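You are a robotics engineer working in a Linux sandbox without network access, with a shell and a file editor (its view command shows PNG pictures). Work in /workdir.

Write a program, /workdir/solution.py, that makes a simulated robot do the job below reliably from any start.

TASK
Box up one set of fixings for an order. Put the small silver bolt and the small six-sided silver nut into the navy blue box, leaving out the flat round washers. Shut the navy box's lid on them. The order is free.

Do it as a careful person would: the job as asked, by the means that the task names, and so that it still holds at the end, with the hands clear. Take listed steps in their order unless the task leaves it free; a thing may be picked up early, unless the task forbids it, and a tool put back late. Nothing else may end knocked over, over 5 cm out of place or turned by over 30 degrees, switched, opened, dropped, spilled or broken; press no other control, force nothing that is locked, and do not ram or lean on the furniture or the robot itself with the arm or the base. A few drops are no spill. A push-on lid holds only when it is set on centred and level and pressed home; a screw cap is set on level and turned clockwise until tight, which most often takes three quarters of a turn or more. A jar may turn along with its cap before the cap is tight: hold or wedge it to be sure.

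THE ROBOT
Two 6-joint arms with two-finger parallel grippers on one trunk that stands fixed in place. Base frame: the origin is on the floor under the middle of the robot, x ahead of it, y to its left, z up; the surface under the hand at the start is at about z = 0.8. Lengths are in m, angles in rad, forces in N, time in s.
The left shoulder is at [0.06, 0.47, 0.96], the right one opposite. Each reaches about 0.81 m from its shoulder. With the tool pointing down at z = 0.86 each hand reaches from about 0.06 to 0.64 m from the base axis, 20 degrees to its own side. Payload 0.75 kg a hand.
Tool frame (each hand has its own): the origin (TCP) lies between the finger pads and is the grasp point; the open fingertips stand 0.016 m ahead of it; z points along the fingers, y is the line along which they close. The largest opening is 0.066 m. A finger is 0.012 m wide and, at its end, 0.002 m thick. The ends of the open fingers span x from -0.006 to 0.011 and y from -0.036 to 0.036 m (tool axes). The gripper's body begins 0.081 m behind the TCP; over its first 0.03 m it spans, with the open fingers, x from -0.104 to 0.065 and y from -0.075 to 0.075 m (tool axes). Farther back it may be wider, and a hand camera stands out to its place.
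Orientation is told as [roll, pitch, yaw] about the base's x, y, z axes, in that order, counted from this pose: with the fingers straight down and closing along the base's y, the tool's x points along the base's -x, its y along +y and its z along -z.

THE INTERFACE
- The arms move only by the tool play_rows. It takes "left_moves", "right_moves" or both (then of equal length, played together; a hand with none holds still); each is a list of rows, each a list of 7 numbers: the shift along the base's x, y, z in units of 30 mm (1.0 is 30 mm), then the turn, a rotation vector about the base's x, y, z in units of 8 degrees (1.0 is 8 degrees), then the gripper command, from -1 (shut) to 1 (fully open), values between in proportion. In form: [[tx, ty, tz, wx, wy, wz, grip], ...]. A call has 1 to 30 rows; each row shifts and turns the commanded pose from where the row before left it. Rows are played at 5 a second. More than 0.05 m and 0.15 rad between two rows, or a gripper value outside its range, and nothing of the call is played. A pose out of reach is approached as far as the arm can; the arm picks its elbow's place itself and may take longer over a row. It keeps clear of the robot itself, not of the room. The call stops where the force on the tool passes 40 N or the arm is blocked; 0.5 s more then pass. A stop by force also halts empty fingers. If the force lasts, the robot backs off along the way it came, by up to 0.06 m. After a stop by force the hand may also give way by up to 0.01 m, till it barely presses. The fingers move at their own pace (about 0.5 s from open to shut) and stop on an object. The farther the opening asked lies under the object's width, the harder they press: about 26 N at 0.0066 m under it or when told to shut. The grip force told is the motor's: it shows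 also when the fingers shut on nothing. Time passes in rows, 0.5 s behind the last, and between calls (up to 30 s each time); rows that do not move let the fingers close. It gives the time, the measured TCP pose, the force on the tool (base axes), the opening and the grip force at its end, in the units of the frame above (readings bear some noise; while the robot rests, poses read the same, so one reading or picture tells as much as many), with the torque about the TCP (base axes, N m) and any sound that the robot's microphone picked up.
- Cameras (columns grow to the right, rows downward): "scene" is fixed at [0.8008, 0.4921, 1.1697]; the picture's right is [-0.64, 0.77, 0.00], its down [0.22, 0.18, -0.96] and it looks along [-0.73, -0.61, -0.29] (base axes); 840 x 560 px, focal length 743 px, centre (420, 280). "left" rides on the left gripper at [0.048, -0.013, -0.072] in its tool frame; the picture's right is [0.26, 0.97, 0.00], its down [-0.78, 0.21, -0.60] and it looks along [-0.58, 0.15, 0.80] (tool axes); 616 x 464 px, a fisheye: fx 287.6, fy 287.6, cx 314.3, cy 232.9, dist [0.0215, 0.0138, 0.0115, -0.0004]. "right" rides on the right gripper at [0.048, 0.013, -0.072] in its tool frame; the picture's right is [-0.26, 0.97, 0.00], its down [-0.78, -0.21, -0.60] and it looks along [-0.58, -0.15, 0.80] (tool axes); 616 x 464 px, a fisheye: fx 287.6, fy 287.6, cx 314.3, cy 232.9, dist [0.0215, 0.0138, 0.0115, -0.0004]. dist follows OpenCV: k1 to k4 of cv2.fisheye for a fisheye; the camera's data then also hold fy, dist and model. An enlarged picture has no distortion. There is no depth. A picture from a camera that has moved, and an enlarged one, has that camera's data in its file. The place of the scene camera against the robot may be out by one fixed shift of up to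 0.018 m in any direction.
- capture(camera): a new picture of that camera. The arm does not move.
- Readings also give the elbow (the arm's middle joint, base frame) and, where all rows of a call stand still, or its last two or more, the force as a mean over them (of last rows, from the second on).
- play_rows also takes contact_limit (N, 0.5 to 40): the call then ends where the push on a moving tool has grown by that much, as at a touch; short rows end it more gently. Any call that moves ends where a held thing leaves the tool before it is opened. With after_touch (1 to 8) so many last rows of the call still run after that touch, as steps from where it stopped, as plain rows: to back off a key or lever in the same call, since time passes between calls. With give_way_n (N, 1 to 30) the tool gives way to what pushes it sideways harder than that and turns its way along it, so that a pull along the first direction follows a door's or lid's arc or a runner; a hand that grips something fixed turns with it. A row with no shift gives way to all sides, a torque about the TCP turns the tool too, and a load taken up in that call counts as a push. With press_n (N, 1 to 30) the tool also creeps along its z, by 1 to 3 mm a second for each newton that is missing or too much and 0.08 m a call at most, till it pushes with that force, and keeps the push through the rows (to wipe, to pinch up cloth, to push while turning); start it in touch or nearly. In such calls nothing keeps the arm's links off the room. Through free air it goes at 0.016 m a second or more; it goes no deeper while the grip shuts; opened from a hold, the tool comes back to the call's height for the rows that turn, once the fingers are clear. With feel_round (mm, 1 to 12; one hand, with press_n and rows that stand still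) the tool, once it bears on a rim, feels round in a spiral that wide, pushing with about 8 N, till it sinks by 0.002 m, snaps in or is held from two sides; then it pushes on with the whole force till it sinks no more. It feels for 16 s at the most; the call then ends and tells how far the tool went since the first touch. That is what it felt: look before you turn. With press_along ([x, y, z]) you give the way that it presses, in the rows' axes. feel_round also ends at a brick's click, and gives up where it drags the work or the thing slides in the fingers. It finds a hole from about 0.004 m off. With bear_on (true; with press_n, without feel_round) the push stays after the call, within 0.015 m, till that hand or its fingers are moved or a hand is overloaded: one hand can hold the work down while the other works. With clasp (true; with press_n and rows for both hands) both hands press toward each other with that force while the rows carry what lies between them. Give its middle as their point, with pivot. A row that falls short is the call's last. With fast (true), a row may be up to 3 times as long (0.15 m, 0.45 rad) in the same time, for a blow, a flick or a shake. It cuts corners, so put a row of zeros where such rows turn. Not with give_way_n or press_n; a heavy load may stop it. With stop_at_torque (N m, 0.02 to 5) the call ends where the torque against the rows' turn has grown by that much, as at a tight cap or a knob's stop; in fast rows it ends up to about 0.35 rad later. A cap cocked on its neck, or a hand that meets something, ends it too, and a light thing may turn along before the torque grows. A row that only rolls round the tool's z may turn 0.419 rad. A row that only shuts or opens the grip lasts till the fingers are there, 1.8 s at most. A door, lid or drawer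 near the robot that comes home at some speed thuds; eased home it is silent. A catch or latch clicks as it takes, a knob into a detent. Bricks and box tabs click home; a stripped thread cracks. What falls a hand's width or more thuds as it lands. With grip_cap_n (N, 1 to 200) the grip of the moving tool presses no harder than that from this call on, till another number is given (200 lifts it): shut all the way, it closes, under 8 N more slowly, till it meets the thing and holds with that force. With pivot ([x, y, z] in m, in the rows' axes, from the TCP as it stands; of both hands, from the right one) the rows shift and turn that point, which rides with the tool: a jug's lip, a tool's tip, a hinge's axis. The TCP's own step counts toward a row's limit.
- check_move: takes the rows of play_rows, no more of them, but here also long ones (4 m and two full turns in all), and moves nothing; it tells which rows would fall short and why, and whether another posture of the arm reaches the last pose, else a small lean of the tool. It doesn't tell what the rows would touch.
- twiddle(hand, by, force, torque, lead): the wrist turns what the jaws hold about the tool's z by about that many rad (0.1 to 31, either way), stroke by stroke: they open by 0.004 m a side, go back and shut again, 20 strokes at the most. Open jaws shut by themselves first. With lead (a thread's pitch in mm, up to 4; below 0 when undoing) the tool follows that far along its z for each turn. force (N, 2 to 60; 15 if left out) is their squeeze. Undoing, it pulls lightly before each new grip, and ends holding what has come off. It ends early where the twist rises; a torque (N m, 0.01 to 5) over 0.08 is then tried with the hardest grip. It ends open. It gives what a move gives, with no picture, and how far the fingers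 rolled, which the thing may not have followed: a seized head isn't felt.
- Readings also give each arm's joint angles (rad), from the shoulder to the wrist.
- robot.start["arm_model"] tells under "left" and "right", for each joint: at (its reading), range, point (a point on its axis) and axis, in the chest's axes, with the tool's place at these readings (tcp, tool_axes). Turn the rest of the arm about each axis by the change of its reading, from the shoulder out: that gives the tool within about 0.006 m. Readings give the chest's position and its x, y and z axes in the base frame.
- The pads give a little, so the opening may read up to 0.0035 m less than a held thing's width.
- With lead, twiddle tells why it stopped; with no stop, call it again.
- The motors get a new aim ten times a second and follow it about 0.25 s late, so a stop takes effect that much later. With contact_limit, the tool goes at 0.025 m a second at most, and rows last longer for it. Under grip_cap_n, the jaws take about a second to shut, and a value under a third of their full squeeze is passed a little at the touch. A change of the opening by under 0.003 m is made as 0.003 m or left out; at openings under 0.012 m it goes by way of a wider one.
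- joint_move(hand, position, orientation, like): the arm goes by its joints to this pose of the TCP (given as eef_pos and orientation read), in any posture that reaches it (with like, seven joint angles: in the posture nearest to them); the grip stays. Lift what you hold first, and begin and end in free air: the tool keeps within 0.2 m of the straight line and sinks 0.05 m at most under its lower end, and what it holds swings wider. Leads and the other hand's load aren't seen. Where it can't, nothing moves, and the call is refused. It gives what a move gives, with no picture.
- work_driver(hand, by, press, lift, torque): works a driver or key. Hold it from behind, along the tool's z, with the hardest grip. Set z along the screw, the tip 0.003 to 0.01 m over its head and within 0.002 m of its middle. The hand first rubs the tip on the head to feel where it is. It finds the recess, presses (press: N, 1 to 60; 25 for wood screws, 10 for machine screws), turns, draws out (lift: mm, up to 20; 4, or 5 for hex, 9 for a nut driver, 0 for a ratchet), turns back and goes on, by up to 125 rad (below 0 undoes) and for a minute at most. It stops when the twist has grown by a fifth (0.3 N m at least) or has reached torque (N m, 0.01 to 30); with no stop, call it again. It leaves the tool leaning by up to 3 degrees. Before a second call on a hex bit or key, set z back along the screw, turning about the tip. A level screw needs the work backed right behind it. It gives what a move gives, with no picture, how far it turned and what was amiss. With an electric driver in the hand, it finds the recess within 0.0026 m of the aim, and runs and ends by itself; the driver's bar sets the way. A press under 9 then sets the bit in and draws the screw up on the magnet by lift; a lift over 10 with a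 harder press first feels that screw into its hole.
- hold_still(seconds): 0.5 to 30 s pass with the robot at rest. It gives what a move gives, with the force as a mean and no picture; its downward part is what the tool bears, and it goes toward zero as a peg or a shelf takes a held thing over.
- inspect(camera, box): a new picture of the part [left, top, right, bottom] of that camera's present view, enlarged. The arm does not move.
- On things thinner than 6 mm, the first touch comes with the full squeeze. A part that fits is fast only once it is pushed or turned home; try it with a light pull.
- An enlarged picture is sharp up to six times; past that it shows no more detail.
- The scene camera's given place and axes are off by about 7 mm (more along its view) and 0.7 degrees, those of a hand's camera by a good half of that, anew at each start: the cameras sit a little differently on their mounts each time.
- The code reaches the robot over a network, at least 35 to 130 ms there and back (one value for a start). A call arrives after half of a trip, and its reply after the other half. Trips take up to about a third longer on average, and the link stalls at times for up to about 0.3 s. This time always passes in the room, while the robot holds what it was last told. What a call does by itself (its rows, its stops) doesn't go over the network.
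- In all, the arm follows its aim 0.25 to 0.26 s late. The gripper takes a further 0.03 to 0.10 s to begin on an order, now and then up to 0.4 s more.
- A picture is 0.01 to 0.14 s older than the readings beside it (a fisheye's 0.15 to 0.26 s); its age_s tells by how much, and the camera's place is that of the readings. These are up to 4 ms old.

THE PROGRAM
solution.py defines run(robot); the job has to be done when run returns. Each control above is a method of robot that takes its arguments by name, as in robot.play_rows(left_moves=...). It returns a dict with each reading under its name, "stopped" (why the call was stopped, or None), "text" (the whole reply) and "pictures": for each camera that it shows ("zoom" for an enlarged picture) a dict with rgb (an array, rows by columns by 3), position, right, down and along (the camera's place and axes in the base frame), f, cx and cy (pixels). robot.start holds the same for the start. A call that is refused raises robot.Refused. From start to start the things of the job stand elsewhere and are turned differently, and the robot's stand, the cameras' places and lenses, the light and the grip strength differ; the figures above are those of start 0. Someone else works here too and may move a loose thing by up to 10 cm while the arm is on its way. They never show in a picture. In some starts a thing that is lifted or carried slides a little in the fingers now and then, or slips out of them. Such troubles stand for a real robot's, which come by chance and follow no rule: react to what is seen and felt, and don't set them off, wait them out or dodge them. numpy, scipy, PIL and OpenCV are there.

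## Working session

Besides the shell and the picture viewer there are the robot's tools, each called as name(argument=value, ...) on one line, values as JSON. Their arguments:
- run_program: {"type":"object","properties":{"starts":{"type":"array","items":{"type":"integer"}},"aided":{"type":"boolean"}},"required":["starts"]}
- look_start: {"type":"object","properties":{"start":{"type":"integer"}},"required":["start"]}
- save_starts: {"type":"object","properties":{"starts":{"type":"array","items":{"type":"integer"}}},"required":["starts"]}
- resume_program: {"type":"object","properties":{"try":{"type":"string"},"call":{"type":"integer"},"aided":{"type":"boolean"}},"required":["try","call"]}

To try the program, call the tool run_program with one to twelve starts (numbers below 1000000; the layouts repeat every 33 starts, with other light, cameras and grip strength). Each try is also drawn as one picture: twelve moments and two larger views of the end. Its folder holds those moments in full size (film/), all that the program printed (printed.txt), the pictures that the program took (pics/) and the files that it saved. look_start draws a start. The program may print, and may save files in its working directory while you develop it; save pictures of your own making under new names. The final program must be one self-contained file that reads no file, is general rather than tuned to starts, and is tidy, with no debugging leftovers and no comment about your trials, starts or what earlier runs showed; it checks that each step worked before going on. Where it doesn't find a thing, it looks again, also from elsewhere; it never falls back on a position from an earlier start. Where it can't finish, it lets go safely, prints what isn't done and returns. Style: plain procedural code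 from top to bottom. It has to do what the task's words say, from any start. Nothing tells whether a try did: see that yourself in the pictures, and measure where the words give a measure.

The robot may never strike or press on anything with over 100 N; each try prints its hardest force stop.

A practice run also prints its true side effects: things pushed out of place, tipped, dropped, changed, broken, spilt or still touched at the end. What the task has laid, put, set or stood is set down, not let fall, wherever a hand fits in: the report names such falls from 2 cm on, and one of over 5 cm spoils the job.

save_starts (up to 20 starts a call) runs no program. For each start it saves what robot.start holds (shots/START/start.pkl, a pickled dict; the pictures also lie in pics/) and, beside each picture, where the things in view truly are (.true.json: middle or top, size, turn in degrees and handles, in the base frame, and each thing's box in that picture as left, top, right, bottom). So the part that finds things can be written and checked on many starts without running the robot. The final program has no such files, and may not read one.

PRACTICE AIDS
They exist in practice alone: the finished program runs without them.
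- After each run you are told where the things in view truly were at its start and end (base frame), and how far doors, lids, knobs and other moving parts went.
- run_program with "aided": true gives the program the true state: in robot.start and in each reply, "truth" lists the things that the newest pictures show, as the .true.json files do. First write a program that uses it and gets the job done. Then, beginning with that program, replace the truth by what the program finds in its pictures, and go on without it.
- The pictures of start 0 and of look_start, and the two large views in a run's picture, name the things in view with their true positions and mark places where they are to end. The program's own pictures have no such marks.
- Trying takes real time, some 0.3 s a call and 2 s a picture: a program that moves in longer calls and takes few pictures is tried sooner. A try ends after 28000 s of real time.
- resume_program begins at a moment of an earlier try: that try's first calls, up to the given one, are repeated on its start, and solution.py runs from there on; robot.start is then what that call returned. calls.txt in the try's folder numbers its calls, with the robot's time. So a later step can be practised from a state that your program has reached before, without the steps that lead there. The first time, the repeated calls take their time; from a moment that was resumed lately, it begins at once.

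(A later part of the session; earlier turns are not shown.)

View /tmp/o.png

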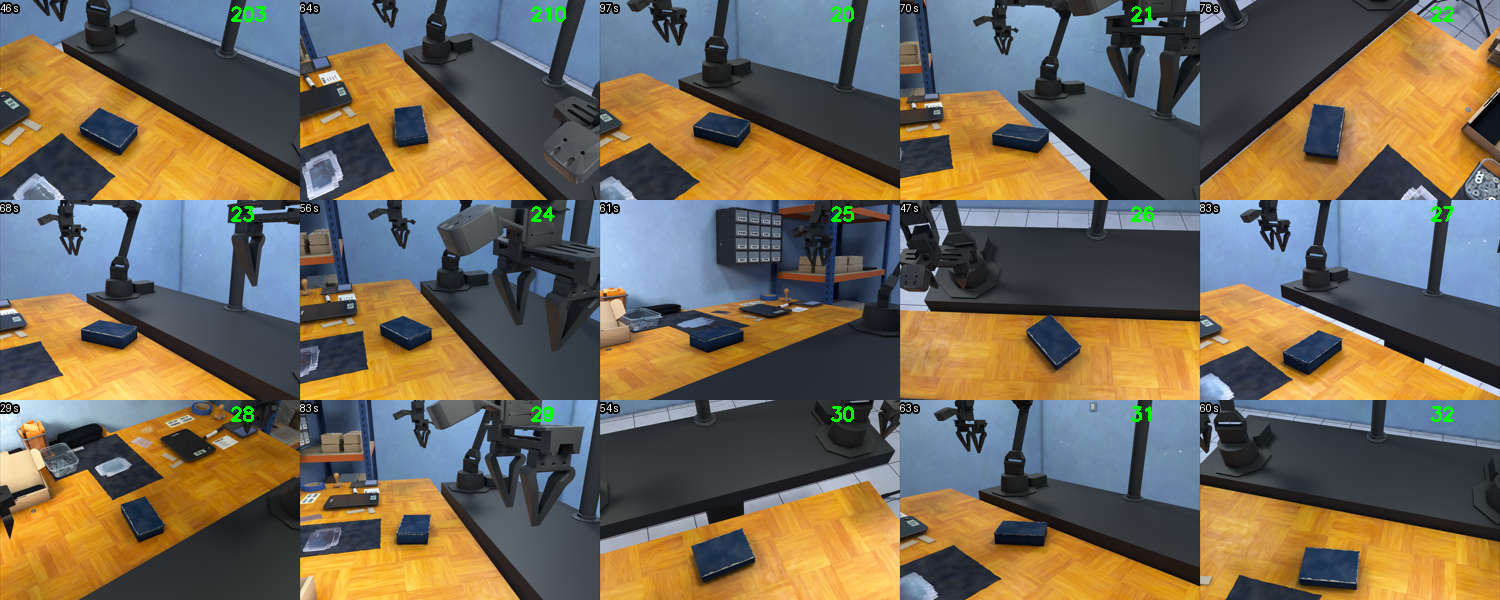

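View /workdir/runs/030_start29/film.png

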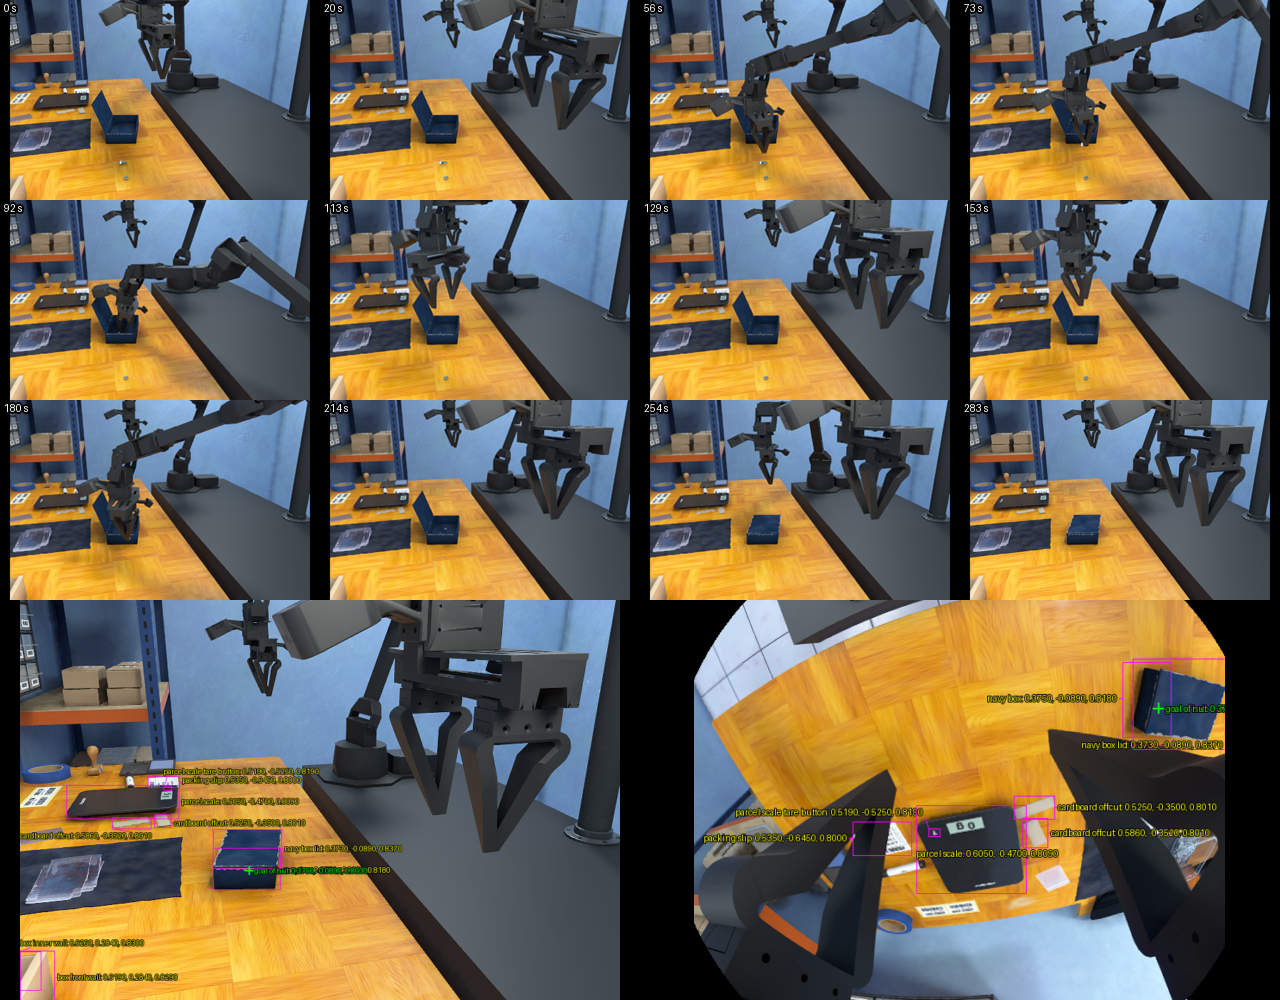

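run_program(starts=[1007,2518,7741,13290,48113,90555,123456,404040,650021,987654])

```text
start 1007: the program ran to its end; ended at 331 s after 216 calls; force stops 0; side effects: none; picture: runs/031_start1007/film.png
truly, at the start (base frame, m): bolt middle [0.4, 0.14, 0.804], turned -90.0 degrees; navy box top [0.386, -0.073, 0.803], turned 0.0 degrees; nut middle [0.303, 0.059, 0.802], turned -1.0 degrees; navy box lid middle [0.386, -0.011, 0.882], turned to 110.0 degrees (shut 0.0, open 150.0); navy box middle [0.386, -0.073, 0.818], turned 0.0 degrees; cardboard offcut middle [0.525, -0.3, 0.801], turned -80.0 degrees; washer middle [0.593, 0.297, 0.801], turned -90.0 degrees; cardboard offcut middle [0.586, -0.302, 0.801], turned 15.0 degrees; box side wall B middle [0.663, 0.218, 0.826], turned to 88.0 degrees (shut 90.0, open 0.0); box front wall middle [0.619, 0.334, 0.829], turned to 90.0 degrees (shut 90.0, open 0.0); box inner wall middle [0.626, 0.334, 0.83], turned to 180.0 degrees (shut 180.0, open 0.0); small zip bag middle [0.642, -0.083, 0.81], its own corners [[0.617, -0.132, 0.81], [0.676, -0.126, 0.811], [0.667, -0.036, 0.81], [0.608, -0.042, 0.809]], 100% lying open; small zip bag middle [0.642, -0.076, 0.807], its own corners [[0.615, -0.124, 0.807], [0.675, -0.12, 0.808], [0.669, -0.031, 0.808], [0.609, -0.035, 0.807]], 100% lying open; small zip bag middle [0.642, -0.069, 0.805], its own corners [[0.609, -0.114, 0.805], [0.669, -0.118, 0.806], [0.675, -0.028, 0.805], [0.615, -0.024, 0.805]], 100% lying open; small zip bag middle [0.642, -0.063, 0.804], its own corners [[0.616, -0.112, 0.803], [0.676, -0.107, 0.803], [0.668, -0.017, 0.804], [0.609, -0.022, 0.804]], 100% lying open; uppermost zip bag middle [0.655, -0.069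, 0.814], its own corners [[0.629, -0.118, 0.816], [0.689, -0.113, 0.816], [0.681, -0.023, 0.812], [0.621, -0.029, 0.812]], 100% lying open
truly, at the end (base frame, m): bolt middle [0.411, -0.061, 0.809], turned 176.0 degrees; navy box top [0.388, -0.071, 0.803], turned 0.0 degrees; nut middle [0.359, -0.065, 0.806], turned 70.0 degrees; navy box lid middle [0.388, -0.073, 0.837], turned to -0.0 degrees (shut 0.0, open 150.0); parcel scale tare button middle [0.519, -0.475, 0.819], slid to -0.0 (shut 0.0, open 0.002); cardboard offcut middle [0.525, -0.3, 0.801], turned -80.0 degrees; packing slip middle [0.535, -0.595, 0.8], turned -87.0 degrees; parcel scale middle [0.605, -0.42, 0.809], turned -90.0 degrees; cardboard offcut middle [0.586, -0.302, 0.801], turned 15.0 degrees; box front wall middle [0.619, 0.334, 0.829], turned to 90.0 degrees (shut 90.0, open 0.0); box inner wall middle [0.626, 0.334, 0.83], turned to 180.0 degrees (shut 180.0, open 0.0); washer middle [0.593, 0.297, 0.801], turned -90.0 degrees; box long tuck flap B middle [0.62, 0.267, 0.83], turned to 90.0 degrees (shut 90.0, open 0.0); navy box middle [0.388, -0.071, 0.818], turned 0.0 degrees; marker pen middle [0.615, -0.595, 0.809], turned -82.0 degrees; box side wall A middle [0.674, 0.445, 0.826], turned to 89.0 degrees (shut 90.0, open 0.0)
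truly, parts that move: navy box lid turns from 0 (shut) to 150 (open) degrees: 110 at the start, -0 to 110 on the way, -0 at the end; box side wall B turns from 90 (shut) to 0 (open) degrees: 88 at the start, 88 to 88 on the way, 88 at the end; box front wall turns from 90 (shut) to 0 (open) degrees: 90 at the start, 90 to 90 on the way, 90 at the end; box inner wall turns from 180 (shut) to 0 (open) degrees: 180 at the start, 180 to 180 on the way, 180 at the end; parcel scale tare button slides from 0 (shut) to 2 (open) mm: -0 at the start, -0 to -0 on the way, -0 at the end; box long tuck flap B turns from 90 (shut) to 0 (open) degrees: 90 at the start, 90 to 90 on the way, 90 at the end; box back wall turns from 90 (shut) to 57 (open) degrees: 57 at the start, 57 to 57 on the way, 57 at the end; box short tuck flap B turns from 90 (shut) to 0 (open) degrees: -3 at the start, -3 to -3 on the way, -3 at the end
The bolt and the nut are in the navy box, and its lid is shut.

start 2518: the program ran to its end; ended at 245 s after 155 calls; force stops 0; side effects: none; picture: runs/031_start2518/film.png
truly, at the start (base frame, m): bolt middle [0.4, 0.09, 0.804], turned -90.0 degrees; navy box top [0.323, -0.087, 0.803], turned 158.0 degrees; nut middle [0.278, 0.143, 0.802], turned 96.0 degrees; navy box lid middle [0.3, -0.145, 0.882], turned to 110.0 degrees (shut 0.0, open 150.0); navy box middle [0.323, -0.087, 0.818], turned 158.0 degrees; cardboard offcut middle [0.525, -0.35, 0.801], turned -80.0 degrees; box long tuck flap B middle [0.62, 0.217, 0.83], turned to 90.0 degrees (shut 90.0, open 0.0); washer middle [0.593, 0.247, 0.801], turned -90.0 degrees; cardboard offcut middle [0.586, -0.352, 0.801], turned 15.0 degrees; box front wall middle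 [0.619, 0.284, 0.829], turned to 90.0 degrees (shut 90.0, open 0.0); box inner wall middle [0.626, 0.284, 0.83], turned to 180.0 degrees (shut 180.0, open 0.0); box side wall B middle [0.663, 0.168, 0.826], turned to 88.0 degrees (shut 90.0, open 0.0); small zip bag middle [0.642, -0.133, 0.81], its own corners [[0.617, -0.182, 0.81], [0.676, -0.176, 0.811], [0.667, -0.086, 0.81], [0.608, -0.092, 0.809]], 100% lying open; small zip bag middle [0.642, -0.126, 0.807], its own corners [[0.615, -0.174, 0.807], [0.675, -0.17, 0.808], [0.669, -0.081, 0.808], [0.609, -0.085, 0.807]], 100% lying open; small zip bag middle [0.642, -0.119, 0.805], its own corners [[0.609, -0.164, 0.805], [0.669, -0.168, 0.806], [0.675, -0.078, 0.805], [0.615, -0.074, 0.805]], 100% lying open; small zip bag middle [0.642, -0.113, 0.804], its own corners [[0.616, -0.162, 0.803], [0.676, -0.157, 0.803], [0.668, -0.067, 0.804], [0.609, -0.072, 0.804]], 100% lying open
truly, at the end (base frame, m): bolt middle [0.346, -0.116, 0.809], turned 35.0 degrees; navy box top [0.317, -0.089, 0.803], turned 157.0 degrees; nut middle [0.288, -0.092, 0.806], turned 107.0 degrees; navy box lid middle [0.317, -0.087, 0.837], turned to -0.0 degrees (shut 0.0, open 150.0); parcel scale tare button middle [0.519, -0.525, 0.819], slid to -0.0 (shut 0.0, open 0.002); cardboard offcut middle [0.525, -0.35, 0.801], turned -80.0 degrees; cardboard offcut middle [0.586, -0.352, 0.801], turned 15.0 degrees; navy box middle [0.317, -0.089, 0.818], turned 157.0 degrees; parcel scale middle [0.605, -0.47, 0.809], turned -90.0 degrees; box front wall middle [0.619, 0.284, 0.829], turned to 90.0 degrees (shut 90.0, open 0.0); box inner wall middle [0.626, 0.284, 0.83], turned to 180.0 degrees (shut 180.0, open 0.0); packing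 slip middle [0.535, -0.645, 0.8], turned -87.0 degrees; washer middle [0.593, 0.247, 0.801], turned -90.0 degrees; box long tuck flap B middle [0.62, 0.217, 0.83], turned to 90.0 degrees (shut 90.0, open 0.0)
truly, parts that move: navy box lid turns from 0 (shut) to 150 (open) degrees: 110 at the start, -0 to 110 on the way, -0 at the end; box long tuck flap B turns from 90 (shut) to 0 (open) degrees: 90 at the start, 90 to 90 on the way, 90 at the end; box front wall turns from 90 (shut) to 0 (open) degrees: 90 at the start, 90 to 90 on the way, 90 at the end; box inner wall turns from 180 (shut) to 0 (open) degrees: 180 at the start, 180 to 180 on the way, 180 at the end; box side wall B turns from 90 (shut) to 0 (open) degrees: 88 at the start, 88 to 88 on the way, 88 at the end; second blank lid flap A turns from 90 (shut) to 0 (open) degrees: 0 at the start, 0 to 0 on the way, 0 at the end; third blank lid flap A turns from 90 (shut) to 0 (open) degrees: 0 at the start, 0 to 0 on the way, 0 at the end; top blank lid flap A turns from 90 (shut) to 0 (open) degrees: 3 at the start, 3 to 3 on the way, 3 at the end
The bolt and the nut are in the navy box, and its lid is shut.

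start 7741: the program ran to its end; ended at 238 s after 162 calls; force stops 0; side effects: none; picture: runs/031_start7741/film.png
truly, at the start (base frame, m): bolt middle [0.45, 0.09, 0.804], turned -90.0 degrees; navy box top [0.375, -0.143, 0.803], turned 149.0 degrees; nut middle [0.337, -0.038, 0.802], turned -29.0 degrees; navy box lid middle [0.343, -0.197, 0.882], turned to 110.0 degrees (shut 0.0, open 150.0); navy box middle [0.375, -0.143, 0.818], turned 149.0 degrees; cardboard offcut middle [0.575, -0.35, 0.801], turned -80.0 degrees; cardboard offcut middle [0.636, -0.352, 0.801], turned 15.0 degrees; parcel scale middle [0.655, -0.47, 0.809], turned -90.0 degrees; small zip bag middle [0.692, -0.133, 0.81], its own corners [[0.667, -0.182, 0.81], [0.726, -0.176, 0.811], [0.717, -0.086, 0.81], [0.658, -0.092, 0.809]], 100% lying open; small zip bag middle [0.692, -0.126, 0.807], its own corners [[0.665, -0.174, 0.807], [0.725, -0.17, 0.808], [0.719, -0.081, 0.808], [0.659, -0.085, 0.807]], 100% lying open; small zip bag middle [0.692, -0.119, 0.805], its own corners [[0.659, -0.164, 0.805], [0.719, -0.168, 0.806], [0.725, -0.078, 0.805], [0.665, -0.074, 0.805]], 100% lying open; small zip bag middle [0.692, -0.113, 0.804], its own corners [[0.666, -0.162, 0.803], [0.726, -0.157, 0.803], [0.718, -0.067, 0.804], [0.659, -0.072, 0.804]], 100% lying open; uppermost zip bag middle [0.705, -0.119, 0.814], its own corners [[0.679, -0.168, 0.816], [0.739, -0.163, 0.816], [0.731, -0.073, 0.812], [0.671, -0.079, 0.812]], 100% lying open; small zip bag middle [0.705, -0.132, 0.804], its own corners [[0.68, -0.182, 0.803], [0.74, -0.175, 0.804], [0.73, -0.086, 0.804], [0.67, -0.093, 0.804]], 100% lying open; small zip bag middle [0.692, -0.106, 0.802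], its own corners [[0.662, -0.153, 0.802], [0.722, -0.153, 0.802], [0.722, -0.063, 0.803], [0.662, -0.063, 0.803]], 100% lying open; small zip bag middle [0.705, -0.1, 0.811], its own corners [[0.676, -0.147, 0.812], [0.736, -0.145, 0.813], [0.734, -0.055, 0.809], [0.674, -0.057, 0.809]], 100% lying open
truly, at the end (base frame, m): bolt middle [0.369, -0.157, 0.809], turned 176.0 degrees; navy box top [0.372, -0.144, 0.803], turned 149.0 degrees; nut middle [0.354, -0.125, 0.806], turned -62.0 degrees; navy box lid middle [0.373, -0.143, 0.837], turned to -0.0 degrees (shut 0.0, open 150.0); second blank lid flap A middle [0.597, 0.489, 0.963], turned to 0.0 degrees (shut 90.0, open 0.0); top blank lid flap A middle [0.599, 0.493, 0.967], turned to 3.0 degrees (shut 90.0, open 0.0); second blank lid tab middle [0.534, 0.617, 0.963], turned to -0.0 degrees (shut 90.0, open 0.0); third blank lid flap A middle [0.599, 0.488, 0.959], turned to 0.0 degrees (shut 90.0, open 0.0); third blank lid tab middle [0.534, 0.616, 0.96], turned to -0.0 degrees (shut 90.0, open 0.0); top blank lid tab middle [0.535, 0.621, 0.967], turned to 2.0 degrees (shut 90.0, open 0.0); navy box middle [0.372, -0.144, 0.818], turned 149.0 degrees; second blank lid middle [0.592, 0.619, 0.963], turned to 0.1 degrees (shut 90.0, open 0.0); third blank lid middle [0.592, 0.618, 0.959], turned to -0.0 degrees (shut 90.0, open 0.0); parcel scale tare button middle [0.569, -0.525, 0.819], slid to -0.0 (shut 0.0, open 0.002); top blank lid middle [0.593, 0.623, 0.966], turned to -0.2 degrees (shut 90.0, open 0.0); cardboard offcut middle [0.575, -0.35, 0.801], turned -80.0 degrees
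truly, parts that move: navy box lid turns from 0 (shut) to 150 (open) degrees: 110 at the start, -0 to 110 on the way, -0 at the end; parcel scale tare button slides from 0 (shut) to 2 (open) mm: -0 at the start, -0 to -0 on the way, -0 at the end; box long tuck flap B turns from 90 (shut) to 0 (open) degrees: 90 at the start, 90 to 90 on the way, 90 at the end; box side wall B turns from 90 (shut) to 0 (open) degrees: 88 at the start, 88 to 88 on the way, 88 at the end; box front wall turns from 90 (shut) to 0 (open) degrees: 90 at the start, 90 to 90 on the way, 90 at the end; box inner wall turns from 180 (shut) to 0 (open) degrees: 180 at the start, 180 to 180 on the way, 180 at the end; second blank lid flap A turns from 90 (shut) to 0 (open) degrees: 0 at the start, 0 to 0 on the way, 0 at the end; third blank lid flap A turns from 90 (shut) to 0 (open) degrees: 0 at the start, 0 to 0 on the way, 0 at the end
The bolt and the nut are in the navy box, and its lid is shut.

start 13290: the program ran to its end; ended at 290 s after 186 calls; force stops 0; side effects: none; picture: runs/031_start13290/film.png
truly, at the start (base frame, m): bolt middle [0.4, 0.14, 0.804], turned -90.0 degrees; navy box top [0.357, -0.101, 0.803], turned -64.0 degrees; nut middle [0.301, 0.079, 0.802], turned 109.0 degrees; navy box lid middle [0.413, -0.074, 0.882], turned to 110.0 degrees (shut 0.0, open 150.0); navy box middle [0.357, -0.101, 0.818], turned -64.0 degrees; cardboard offcut middle [0.525, -0.3, 0.801], turned -80.0 degrees; cardboard offcut middle [0.585, -0.302, 0.801], turned 15.0 degrees
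truly, at the end (base frame, m): bolt middle [0.383, -0.117, 0.809], turned -74.0 degrees; navy box top [0.357, -0.1, 0.803], turned -64.0 degrees; nut middle [0.355, -0.071, 0.806], turned 120.0 degrees; navy box lid middle [0.356, -0.101, 0.837], turned to -0.0 degrees (shut 0.0, open 150.0); parcel scale tare button middle [0.519, -0.475, 0.819], slid to -0.0 (shut 0.0, open 0.002); cardboard offcut middle [0.525, -0.3, 0.801], turned -80.0 degrees; parcel scale middle [0.605, -0.42, 0.809], turned -90.0 degrees; packing slip middle [0.535, -0.595, 0.8], turned -87.0 degrees; navy box middle [0.357, -0.1, 0.818], turned -64.0 degrees; cardboard offcut middle [0.585, -0.302, 0.801], turned 15.0 degrees; box front wall middle [0.619, 0.334, 0.829], turned to 90.0 degrees (shut 90.0, open 0.0); box inner wall middle [0.626, 0.333, 0.83], turned to 180.0 degrees (shut 180.0, open 0.0); washer middle [0.593, 0.297, 0.801], turned -90.0 degrees; box long tuck flap B middle [0.62, 0.267, 0.83], turned to 90.0 degrees (shut 90.0, open 0.0); marker pen middle [0.615, -0.595, 0.809], turned -82.0 degrees
truly, parts that move: navy box lid turns from 0 (shut) to 150 (open) degrees: 110 at the start, 0 to 110 on the way, -0 at the end; parcel scale tare button slides from 0 (shut) to 2 (open) mm: -0 at the start, -0 to -0 on the way, -0 at the end; box long tuck flap B turns from 90 (shut) to 0 (open) degrees: 90 at the start, 90 to 90 on the way, 90 at the end; box side wall B turns from 90 (shut) to 0 (open) degrees: 88 at the start, 88 to 88 on the way, 88 at the end; box front wall turns from 90 (shut) to 0 (open) degrees: 90 at the start, 90 to 90 on the way, 90 at the end; box inner wall turns from 180 (shut) to 0 (open) degrees: 180 at the start, 180 to 180 on the way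, 180 at the end; second blank lid flap A turns from 90 (shut) to 0 (open) degrees: 0 at the start, 0 to 0 on the way, 0 at the end; third blank lid flap A turns from 90 (shut) to 0 (open) degrees: 0 at the start, 0 to 0 on the way, 0 at the end
The bolt and the nut are in the navy box, and its lid is shut.

start 48113: the program ran to its end; ended at 247 s after 158 calls; force stops 0; side effects: none; picture: runs/031_start48113/film.png
truly, at the start (base frame, m): bolt middle [0.4, 0.09, 0.804], turned -90.0 degrees; navy box top [0.416, -0.013, 0.803], turned -81.0 degrees; nut middle [0.33, 0.159, 0.802], turned -31.0 degrees; navy box lid middle [0.478, -0.004, 0.882], turned to 110.0 degrees (shut 0.0, open 150.0); navy box middle [0.416, -0.013, 0.818], turned -81.0 degrees; washer middle [0.593, 0.247, 0.801], turned -90.0 degrees; box front wall middle [0.619, 0.284, 0.829], turned to 90.0 degrees (shut 90.0, open 0.0); box inner wall middle [0.626, 0.283, 0.83], turned to 180.0 degrees (shut 180.0, open 0.0); box side wall B middle [0.663, 0.168, 0.826], turned to 88.0 degrees (shut 90.0, open 0.0); second blank lid flap A middle [0.548, 0.489, 0.963], turned to 0.0 degrees (shut 90.0, open 0.0); third blank lid flap A middle [0.549, 0.488, 0.959], turned to 0.0 degrees (shut 90.0, open 0.0); black felt pad middle [0.671, 0.281, 0.812], its own corners [[0.637, 0.376, 0.812], [0.628, 0.19, 0.812], [0.705, 0.187, 0.812], [0.714, 0.372, 0.812]], 100% lying open
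truly, at the end (base frame, m): bolt middle [0.398, 0.011, 0.809], turned 100.0 degrees; navy box top [0.414, -0.011, 0.803], turned -81.0 degrees; nut middle [0.422, 0.02, 0.806], turned -9.0 degrees; navy box lid middle [0.412, -0.011, 0.837], turned to -0.0 degrees (shut 0.0, open 150.0); parcel scale tare button middle [0.519, -0.525, 0.819], slid to -0.0 (shut 0.0, open 0.002); cardboard offcut middle [0.525, -0.35, 0.801], turned -80.0 degrees; cardboard offcut middle [0.585, -0.352, 0.801], turned 15.0 degrees; parcel scale middle [0.605, -0.47, 0.809], turned -90.0 degrees; box front wall middle [0.619, 0.284, 0.829], turned to 90.0 degrees (shut 90.0, open 0.0); packing slip middle [0.535, -0.645, 0.8], turned -87.0 degrees; box inner wall middle [0.626, 0.283, 0.83], turned to 180.0 degrees (shut 180.0, open 0.0); washer middle [0.593, 0.247, 0.801], turned -90.0 degrees; box long tuck flap B middle [0.62, 0.217, 0.83], turned to 90.0 degrees (shut 90.0, open 0.0)
truly, parts that move: navy box lid turns from 0 (shut) to 150 (open) degrees: 110 at the start, -0 to 110 on the way, -0 at the end; box front wall turns from 90 (shut) to 0 (open) degrees: 90 at the start, 90 to 90 on the way, 90 at the end; box inner wall turns from 180 (shut) to 0 (open) degrees: 180 at the start, 180 to 180 on the way, 180 at the end; box side wall B turns from 90 (shut) to 0 (open) degrees: 88 at the start, 88 to 88 on the way, 88 at the end; second blank lid flap A turns from 90 (shut) to 0 (open) degrees: 0 at the start, 0 to 0 on the way, 0 at the end; third blank lid flap A turns from 90 (shut) to 0 (open) degrees: 0 at the start, 0 to 0 on the way, 0 at the end; top blank lid flap A turns from 90 (shut) to 0 (open) degrees: 3 at the start, 3 to 3 on the way, 3 at the end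; box lid flap B turns from 90 (shut) to 0 (open) degrees: 47 at the start, 47 to 47 on the way, 47 at the end
The bolt and the nut are in the navy box, and its lid is shut.

start 90555: the program ran to its end; ended at 260 s after 162 calls; force stops 0; side effects: none; picture: runs/031_start90555/film.png
truly, at the start (base frame, m): bolt middle [0.4, 0.09, 0.804], turned -90.0 degrees; navy box top [0.407, -0.061, 0.803], turned -110.0 degrees; nut middle [0.296, 0.049, 0.802], turned -97.0 degrees; navy box lid middle [0.466, -0.082, 0.882], turned to 110.0 degrees (shut 0.0, open 150.0); navy box middle [0.407, -0.061, 0.818], turned -110.0 degrees; cardboard offcut middle [0.525, -0.35, 0.801], turned -80.0 degrees; small zip bag middle [0.642, -0.133, 0.81], its own corners [[0.617, -0.182, 0.81], [0.676, -0.176, 0.811], [0.667, -0.086, 0.81], [0.608, -0.092, 0.809]], 100% lying open; small zip bag middle [0.642, -0.126, 0.807], its own corners [[0.615, -0.174, 0.807], [0.675, -0.17, 0.808], [0.669, -0.081, 0.808], [0.609, -0.085, 0.807]], 100% lying open; small zip bag middle [0.642, -0.119, 0.805], its own corners [[0.609, -0.164, 0.805], [0.669, -0.168, 0.806], [0.675, -0.078, 0.805], [0.615, -0.074, 0.805]], 100% lying open; small zip bag middle [0.642, -0.113, 0.804], its own corners [[0.616, -0.162, 0.803], [0.676, -0.157, 0.803], [0.668, -0.067, 0.804], [0.609, -0.072, 0.804]], 100% lying open; small zip bag middle [0.642, -0.106, 0.802], its own corners [[0.612, -0.153, 0.802], [0.672, -0.153, 0.802], [0.672, -0.063, 0.803], [0.612, -0.063, 0.803]], 100% lying open; uppermost zip bag middle [0.655, -0.119, 0.814], its own corners [[0.629, -0.168, 0.816], [0.689, -0.163, 0.816], [0.681, -0.073, 0.812], [0.621, -0.079, 0.812]], 100% lying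 open; small zip bag middle [0.655, -0.1, 0.811], its own corners [[0.626, -0.147, 0.812], [0.686, -0.145, 0.813], [0.684, -0.055, 0.809], [0.624, -0.057, 0.809]], 100% lying open; small zip bag middle [0.655, -0.132, 0.804], its own corners [[0.63, -0.182, 0.803], [0.69, -0.175, 0.804], [0.68, -0.086, 0.804], [0.62, -0.093, 0.804]], 100% lying open; small zip bag middle [0.655, -0.093, 0.808], its own corners [[0.623, -0.138, 0.808], [0.683, -0.141, 0.808], [0.687, -0.051, 0.807], [0.627, -0.048, 0.807]], 100% lying open; small zip bag middle [0.655, -0.087, 0.806], its own corners [[0.625, -0.133, 0.806], [0.685, -0.133, 0.806], [0.685, -0.043, 0.804], [0.626, -0.043, 0.805]], 100% lying open
truly, at the end (base frame, m): bolt middle [0.403, -0.094, 0.809], turned 14.0 degrees; navy box top [0.407, -0.061, 0.803], turned -110.0 degrees; nut middle [0.424, -0.043, 0.806], turned -173.0 degrees; navy box lid middle [0.405, -0.06, 0.837], turned to -0.0 degrees (shut 0.0, open 150.0); parcel scale tare button middle [0.519, -0.525, 0.819], slid to -0.0 (shut 0.0, open 0.002); cardboard offcut middle [0.525, -0.35, 0.801], turned -80.0 degrees; cardboard offcut middle [0.586, -0.352, 0.801], turned 15.0 degrees; parcel scale middle [0.605, -0.47, 0.809], turned -90.0 degrees; box front wall middle [0.619, 0.284, 0.829], turned to 90.0 degrees (shut 90.0, open 0.0); packing slip middle [0.535, -0.645, 0.8], turned -87.0 degrees; box inner wall middle [0.626, 0.284, 0.83], turned to 180.0 degrees (shut 180.0, open 0.0); washer middle [0.593, 0.247, 0.801], turned -90.0 degrees; navy box middle [0.407, -0.061, 0.818], turned -110.0 degrees; box long tuck flap B middle [0.62, 0.217, 0.83], turned to 90.0 degrees (shut 90.0, open 0.0); box side wall A middle [0.674, 0.395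, 0.826], turned to 89.0 degrees (shut 90.0, open 0.0)
truly, parts that move: navy box lid turns from 0 (shut) to 150 (open) degrees: 110 at the start, -0 to 110 on the way, -0 at the end; box long tuck flap B turns from 90 (shut) to 0 (open) degrees: 90 at the start, 90 to 90 on the way, 90 at the end; parcel scale tare button slides from 0 (shut) to 2 (open) mm: -0 at the start, -0 to -0 on the way, -0 at the end; box side wall B turns from 90 (shut) to 0 (open) degrees: 88 at the start, 88 to 88 on the way, 88 at the end; box front wall turns from 90 (shut) to 0 (open) degrees: 90 at the start, 90 to 90 on the way, 90 at the end; box inner wall turns from 180 (shut) to 0 (open) degrees: 180 at the start, 180 to 180 on the way, 180 at the end; box lid flap B turns from 90 (shut) to 0 (open) degrees: 47 at the start, 47 to 47 on the way, 47 at the end; box short tuck flap B turns from 90 (shut) to 0 (open) degrees: -3 at the start, -3 to -3 on the way, -3 at the end
The bolt and the nut are in the navy box, and its lid is shut.

start 123456: the program ran to its end; ended at 265 s after 161 calls; force stops 0; side effects: none; picture: runs/031_start123456/film.png
truly, at the start (base frame, m): bolt middle [0.4, 0.09, 0.804], turned -90.0 degrees; navy box top [0.407, -0.061, 0.803], turned -110.0 degrees; nut middle [0.296, 0.049, 0.802], turned -97.0 degrees; navy box lid middle [0.466, -0.082, 0.882], turned to 110.0 degrees (shut 0.0, open 150.0); navy box middle [0.407, -0.061, 0.818], turned -110.0 degrees; washer middle [0.593, 0.247, 0.801], turned -90.0 degrees; box front wall middle [0.619, 0.284, 0.829], turned to 90.0 degrees (shut 90.0, open 0.0); box side wall B middle [0.663, 0.168, 0.826], turned to 88.0 degrees (shut 90.0, open 0.0); box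 inner wall middle [0.626, 0.284, 0.83], turned to 180.0 degrees (shut 180.0, open 0.0); black felt pad middle [0.671, 0.281, 0.812], its own corners [[0.637, 0.376, 0.812], [0.628, 0.191, 0.812], [0.705, 0.187, 0.812], [0.714, 0.372, 0.812]], 100% lying open; second blank lid flap A middle [0.547, 0.489, 0.963], turned to 0.0 degrees (shut 90.0, open 0.0); cardboard offcut middle [0.525, -0.35, 0.801], turned -80.0 degrees; third blank lid flap A middle [0.549, 0.488, 0.959], turned to 0.0 degrees (shut 90.0, open 0.0); open mailer box middle [0.668, 0.281, 0.801], turned 87.0 degrees; top blank lid flap A middle [0.549, 0.493, 0.967], turned to 3.0 degrees (shut 90.0, open 0.0); small zip bag middle [0.655, -0.087, 0.806], its own corners [[0.625, -0.133, 0.806], [0.685, -0.133, 0.806], [0.685, -0.043, 0.804], [0.626, -0.043, 0.805]], 100% lying open
truly, at the end (base frame, m): bolt middle [0.411, -0.09, 0.809], turned -128.0 degrees; navy box top [0.408, -0.06, 0.803], turned -110.0 degrees; nut middle [0.425, -0.042, 0.806], turned -172.0 degrees; navy box lid middle [0.406, -0.059, 0.837], turned to -0.0 degrees (shut 0.0, open 150.0); second blank lid flap A middle [0.547, 0.489, 0.963], turned to 0.0 degrees (shut 90.0, open 0.0); top blank lid flap A middle [0.549, 0.493, 0.967], turned to 3.0 degrees (shut 90.0, open 0.0); third blank lid flap A middle [0.549, 0.488, 0.959], turned to 0.0 degrees (shut 90.0, open 0.0); second blank lid tab middle [0.484, 0.617, 0.963], turned to -0.0 degrees (shut 90.0, open 0.0); top blank lid tab middle [0.485, 0.621, 0.967], turned to 2.0 degrees (shut 90.0, open 0.0); top blank lid middle [0.543, 0.623, 0.966], turned to -0.2 degrees (shut 90.0, open 0.0); parcel scale tare button middle [0.519, -0.525, 0.819], slid to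 -0.0 (shut 0.0, open 0.002); cardboard offcut middle [0.525, -0.35, 0.801], turned -80.0 degrees; second blank short tuck flap A middle [0.623, 0.484, 0.963], turned to -0.0 degrees (shut 90.0, open 0.0); top blank short tuck flap A middle [0.625, 0.489, 0.967], turned to 2.5 degrees (shut 90.0, open 0.0); third blank short tuck flap A middle [0.625, 0.484, 0.959], turned to 0.0 degrees (shut 90.0, open 0.0); cardboard offcut middle [0.586, -0.352, 0.801], turned 15.0 degrees
truly, parts that move: navy box lid turns from 0 (shut) to 150 (open) degrees: 110 at the start, -0 to 110 on the way, -0 at the end; box front wall turns from 90 (shut) to 0 (open) degrees: 90 at the start, 90 to 90 on the way, 90 at the end; box side wall B turns from 90 (shut) to 0 (open) degrees: 88 at the start, 88 to 88 on the way, 88 at the end; box inner wall turns from 180 (shut) to 0 (open) degrees: 180 at the start, 180 to 180 on the way, 180 at the end; second blank lid flap A turns from 90 (shut) to 0 (open) degrees: 0 at the start, 0 to 0 on the way, 0 at the end; third blank lid flap A turns from 90 (shut) to 0 (open) degrees: 0 at the start, 0 to 0 on the way, 0 at the end; top blank lid flap A turns from 90 (shut) to 0 (open) degrees: 3 at the start, 3 to 3 on the way, 3 at the end; box long tuck flap B turns from 90 (shut) to 0 (open) degrees: 90 at the start, 90 to 90 on the way, 90 at the end
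The bolt and the nut are in the navy box, and its lid is shut.

start 404040: the program ran to its end; ended at 256 s after 150 calls; force stops 0; side effects: none; picture: runs/031_start404040/film.png
truly, at the start (base frame, m): bolt middle [0.45, 0.14, 0.804], turned -90.0 degrees; navy box top [0.331, -0.046, 0.803], turned -44.0 degrees; nut middle [0.332, 0.085, 0.802], turned -113.0 degrees; navy box lid middle [0.374, -0.001, 0.882], turned to 110.0 degrees (shut 0.0, open 150.0); navy box middle [0.331, -0.046, 0.818], turned -44.0 degrees; cardboard offcut middle [0.575, -0.3, 0.801], turned -80.0 degrees; box long tuck flap B middle [0.67, 0.267, 0.83], turned to 90.0 degrees (shut 90.0, open 0.0); cardboard offcut middle [0.636, -0.302, 0.801], turned 15.0 degrees; washer middle [0.643, 0.297, 0.801], turned -90.0 degrees; small zip bag middle [0.692, -0.083, 0.81], its own corners [[0.667, -0.132, 0.81], [0.726, -0.126, 0.811], [0.717, -0.036, 0.81], [0.658, -0.042, 0.809]], 100% lying open; small zip bag middle [0.692, -0.076, 0.807], its own corners [[0.665, -0.124, 0.807], [0.725, -0.12, 0.808], [0.719, -0.031, 0.808], [0.659, -0.035, 0.807]], 100% lying open; small zip bag middle [0.692, -0.069, 0.805], its own corners [[0.659, -0.114, 0.805], [0.719, -0.118, 0.806], [0.725, -0.028, 0.805], [0.665, -0.024, 0.805]], 100% lying open; small zip bag middle [0.692, -0.063, 0.804], its own corners [[0.666, -0.112, 0.803], [0.726, -0.107, 0.803], [0.718, -0.017, 0.804], [0.659, -0.022, 0.804]], 100% lying open; uppermost zip bag middle [0.705, -0.069, 0.814], its own corners [[0.679, -0.118, 0.816], [0.739, -0.113, 0.816], [0.731, -0.023, 0.812], [0.671, -0.029, 0.812]], 100% lying open; small zip bag middle [0.705, -0.082, 0.804], its own corners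 [[0.68, -0.132, 0.803], [0.74, -0.125, 0.804], [0.73, -0.036, 0.804], [0.67, -0.043, 0.804]], 100% lying open; small zip bag middle [0.705, -0.05, 0.811], its own corners [[0.676, -0.097, 0.812], [0.736, -0.095, 0.813], [0.734, -0.005, 0.809], [0.674, -0.007, 0.809]], 100% lying open
truly, at the end (base frame, m): bolt middle [0.355, -0.058, 0.809], turned 147.0 degrees; navy box top [0.331, -0.046, 0.803], turned -44.0 degrees; nut middle [0.311, -0.031, 0.806], turned 177.0 degrees; navy box lid middle [0.33, -0.048, 0.837], turned to -0.0 degrees (shut 0.0, open 150.0); parcel scale tare button middle [0.569, -0.475, 0.819], slid to -0.0 (shut 0.0, open 0.002); cardboard offcut middle [0.575, -0.3, 0.801], turned -80.0 degrees; packing slip middle [0.585, -0.595, 0.8], turned -87.0 degrees; parcel scale middle [0.655, -0.42, 0.809], turned -90.0 degrees; navy box middle [0.331, -0.046, 0.818], turned -44.0 degrees; cardboard offcut middle [0.636, -0.302, 0.801], turned 15.0 degrees; box front wall middle [0.669, 0.334, 0.829], turned to 90.0 degrees (shut 90.0, open 0.0)
truly, parts that move: navy box lid turns from 0 (shut) to 150 (open) degrees: 110 at the start, -0 to 110 on the way, -0 at the end; box long tuck flap B turns from 90 (shut) to 0 (open) degrees: 90 at the start, 90 to 90 on the way, 90 at the end; box side wall B turns from 90 (shut) to 0 (open) degrees: 88 at the start, 88 to 88 on the way, 88 at the end; box front wall turns from 90 (shut) to 0 (open) degrees: 90 at the start, 90 to 90 on the way, 90 at the end; parcel scale tare button slides from 0 (shut) to 2 (open) mm: -0 at the start, -0 to -0 on the way, -0 at the end; box inner wall turns from 180 (shut) to 0 (open) degrees: 180 at the start, 180 to 180 on the way, 180 at the end; second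 blank lid flap A turns from 90 (shut) to 0 (open) degrees: 0 at the start, 0 to 0 on the way, 0 at the end; third blank lid flap A turns from 90 (shut) to 0 (open) degrees: 0 at the start, 0 to 0 on the way, 0 at the end
The bolt and the nut are in the navy box, and its lid is shut.

start 650021: the program ran to its end; ended at 234 s after 152 calls; force stops 0; side effects: none; picture: runs/031_start650021/film.png
truly, at the start (base frame, m): bolt middle [0.4, 0.04, 0.804], turned -90.0 degrees; navy box top [0.312, -0.17, 0.803], turned -72.0 degrees; nut middle [0.335, -0.016, 0.802], turned -168.0 degrees; navy box lid middle [0.371, -0.151, 0.882], turned to 110.0 degrees (shut 0.0, open 150.0); navy box middle [0.312, -0.17, 0.818], turned -72.0 degrees; cardboard offcut middle [0.525, -0.4, 0.801], turned -80.0 degrees; cardboard offcut middle [0.586, -0.402, 0.801], turned 15.0 degrees; box long tuck flap B middle [0.62, 0.167, 0.83], turned to 90.0 degrees (shut 90.0, open 0.0); washer middle [0.593, 0.197, 0.801], turned -90.0 degrees; parcel scale tare button middle [0.519, -0.575, 0.819], slid to -0.0 (shut 0.0, open 0.002); box side wall B middle [0.663, 0.118, 0.826], turned to 88.0 degrees (shut 90.0, open 0.0); box front wall middle [0.619, 0.234, 0.829], turned to 90.0 degrees (shut 90.0, open 0.0); box inner wall middle [0.626, 0.234, 0.83], turned to 180.0 degrees (shut 180.0, open 0.0); small zip bag middle [0.655, -0.137, 0.806], its own corners [[0.625, -0.183, 0.806], [0.685, -0.183, 0.806], [0.685, -0.093, 0.804], [0.626, -0.093, 0.805]], 100% lying open; small zip bag middle [0.642, -0.156, 0.802], its own corners [[0.612, -0.203, 0.802], [0.672, -0.203, 0.802], [0.672, -0.113, 0.803], [0.612, -0.113, 0.803]], 100% lying open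; small zip bag middle [0.655, -0.143, 0.808], its own corners [[0.623, -0.188, 0.808], [0.683, -0.191, 0.808], [0.687, -0.101, 0.807], [0.627, -0.098, 0.807]], 100% lying open
truly, at the end (base frame, m): bolt middle [0.315, -0.141, 0.809], turned -50.0 degrees; navy box top [0.31, -0.173, 0.803], turned -72.0 degrees; nut middle [0.332, -0.188, 0.806], turned 165.0 degrees; navy box lid middle [0.308, -0.173, 0.837], turned to -0.0 degrees (shut 0.0, open 150.0); navy box middle [0.31, -0.173, 0.818], turned -72.0 degrees; cardboard offcut middle [0.525, -0.4, 0.801], turned -80.0 degrees; parcel scale tare button middle [0.519, -0.575, 0.819], slid to -0.0 (shut 0.0, open 0.002); cardboard offcut middle [0.586, -0.402, 0.801], turned 15.0 degrees; parcel scale middle [0.605, -0.52, 0.809], turned -90.0 degrees; box front wall middle [0.619, 0.234, 0.829], turned to 90.0 degrees (shut 90.0, open 0.0); box inner wall middle [0.626, 0.234, 0.83], turned to 180.0 degrees (shut 180.0, open 0.0)
truly, parts that move: navy box lid turns from 0 (shut) to 150 (open) degrees: 110 at the start, -0 to 110 on the way, -0 at the end; box long tuck flap B turns from 90 (shut) to 0 (open) degrees: 90 at the start, 90 to 90 on the way, 90 at the end; parcel scale tare button slides from 0 (shut) to 2 (open) mm: -0 at the start, -0 to -0 on the way, -0 at the end; box side wall B turns from 90 (shut) to 0 (open) degrees: 88 at the start, 88 to 88 on the way, 88 at the end; box front wall turns from 90 (shut) to 0 (open) degrees: 90 at the start, 90 to 90 on the way, 90 at the end; box inner wall turns from 180 (shut) to 0 (open) degrees: 180 at the start, 180 to 180 on the way, 180 at the end; second blank lid flap A turns from 90 (shut) to 0 (open) degrees: 0 at the start, 0 to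 0 on the way, 0 at the end; third blank lid flap A turns from 90 (shut) to 0 (open) degrees: 0 at the start, 0 to 0 on the way, 0 at the end
The bolt and the nut are in the navy box, and its lid is shut.

start 987654: the program ran to its end; ended at 274 s after 173 calls; force stops 0; side effects: none; picture: runs/031_start987654/film.png
truly, at the start (base frame, m): bolt middle [0.45, 0.09, 0.804], turned -90.0 degrees; navy box top [0.369, -0.077, 0.803], turned -86.0 degrees; nut middle [0.386, 0.065, 0.802], turned -63.0 degrees; navy box lid middle [0.431, -0.073, 0.882], turned to 110.0 degrees (shut 0.0, open 150.0); navy box middle [0.369, -0.077, 0.818], turned -86.0 degrees; cardboard offcut middle [0.575, -0.35, 0.801], turned -80.0 degrees
truly, at the end (base frame, m): bolt middle [0.376, -0.104, 0.809], turned -99.0 degrees; navy box top [0.367, -0.078, 0.803], turned -86.0 degrees; nut middle [0.366, -0.051, 0.806], turned -59.0 degrees; navy box lid middle [0.365, -0.079, 0.837], turned to -0.0 degrees (shut 0.0, open 150.0); parcel scale tare button middle [0.569, -0.525, 0.819], slid to -0.0 (shut 0.0, open 0.002); cardboard offcut middle [0.575, -0.35, 0.801], turned -80.0 degrees; navy box middle [0.367, -0.078, 0.818], turned -86.0 degrees; cardboard offcut middle [0.636, -0.352, 0.801], turned 15.0 degrees; parcel scale middle [0.655, -0.47, 0.809], turned -90.0 degrees
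truly, parts that move: navy box lid turns from 0 (shut) to 150 (open) degrees: 110 at the start, -0 to 110 on the way, -0 at the end; parcel scale tare button slides from 0 (shut) to 2 (open) mm: -0 at the start, -0 to -0 on the way, -0 at the end; box long tuck flap B turns from 90 (shut) to 0 (open) degrees: 90 at the start, 90 to 90 on the way, 90 at the end; box side wall B turns from 90 (shut) to 0 (open) degrees: 88 at the start, 88 to 88 on the way, 88 at the end; box front wall turns from 90 (shut) to 0 (open) degrees: 90 at the start, 90 to 90 on the way, 90 at the end; box inner wall turns from 180 (shut) to 0 (open) degrees: 180 at the start, 180 to 180 on the way, 180 at the end; third blank lid flap A turns from 90 (shut) to 0 (open) degrees: 0 at the start, 0 to 0 on the way, 0 at the end; third blank short tuck flap A turns from 90 (shut) to 0 (open) degrees: 0 at the start, 0 to 0 on the way, 0 at the end
The bolt and the nut are in the navy box, and its lid is shut.
```

```bash
cd /workdir; python3 - <<'EOF'
import numpy as np
E={1007:((.411,-.061),(.359,-.065),(.388,-.071),0),2518:((.346,-.116),(.288,-.092),(.317,-.089),157),7741:((.369,-.157),(.354,-.125),(.372,-.144),149),13290:((.383,-.117),(.355,-.071),(.357,-.1),-64),
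48113:((.398,.011),(.422,.02),(.414,-.011),-81),90555:((.403,-.094),(.424,-.043),(.407,-.061),-110),123456:((.411,-.09),(.425,-.042),(.408,-.06),-110),404040:((.355,-.058),(.311,-.031),(.331,-.046),-44),
650021:((.315,-.141),(.332,-.188),(.31,-.173),-72),987654:((.376,-.104),(.366,-.051),(.367,-.078),-86)}
for s,(b,n,c,y) in E.items():
    a=np.radians(y); o=(np.array([b,n])-c)@np.array([[np.cos(a),-np.sin(a)],[np.sin(a),np.cos(a)]])
    print(s,'inside' if (abs(o)<[.071,.042]).all() else 'OUT',end='; ')
EOF
cmp solution.py dev/final_v1.py && echo "final file in place"; grep -c "debug\|truth\|pickle" solution.py
```

```text
1007 inside; 2518 inside; 7741 inside; 13290 inside; 48113 inside; 90555 inside; 123456 inside; 404040 inside; 650021 inside; 987654 inside; final file in place
0
```

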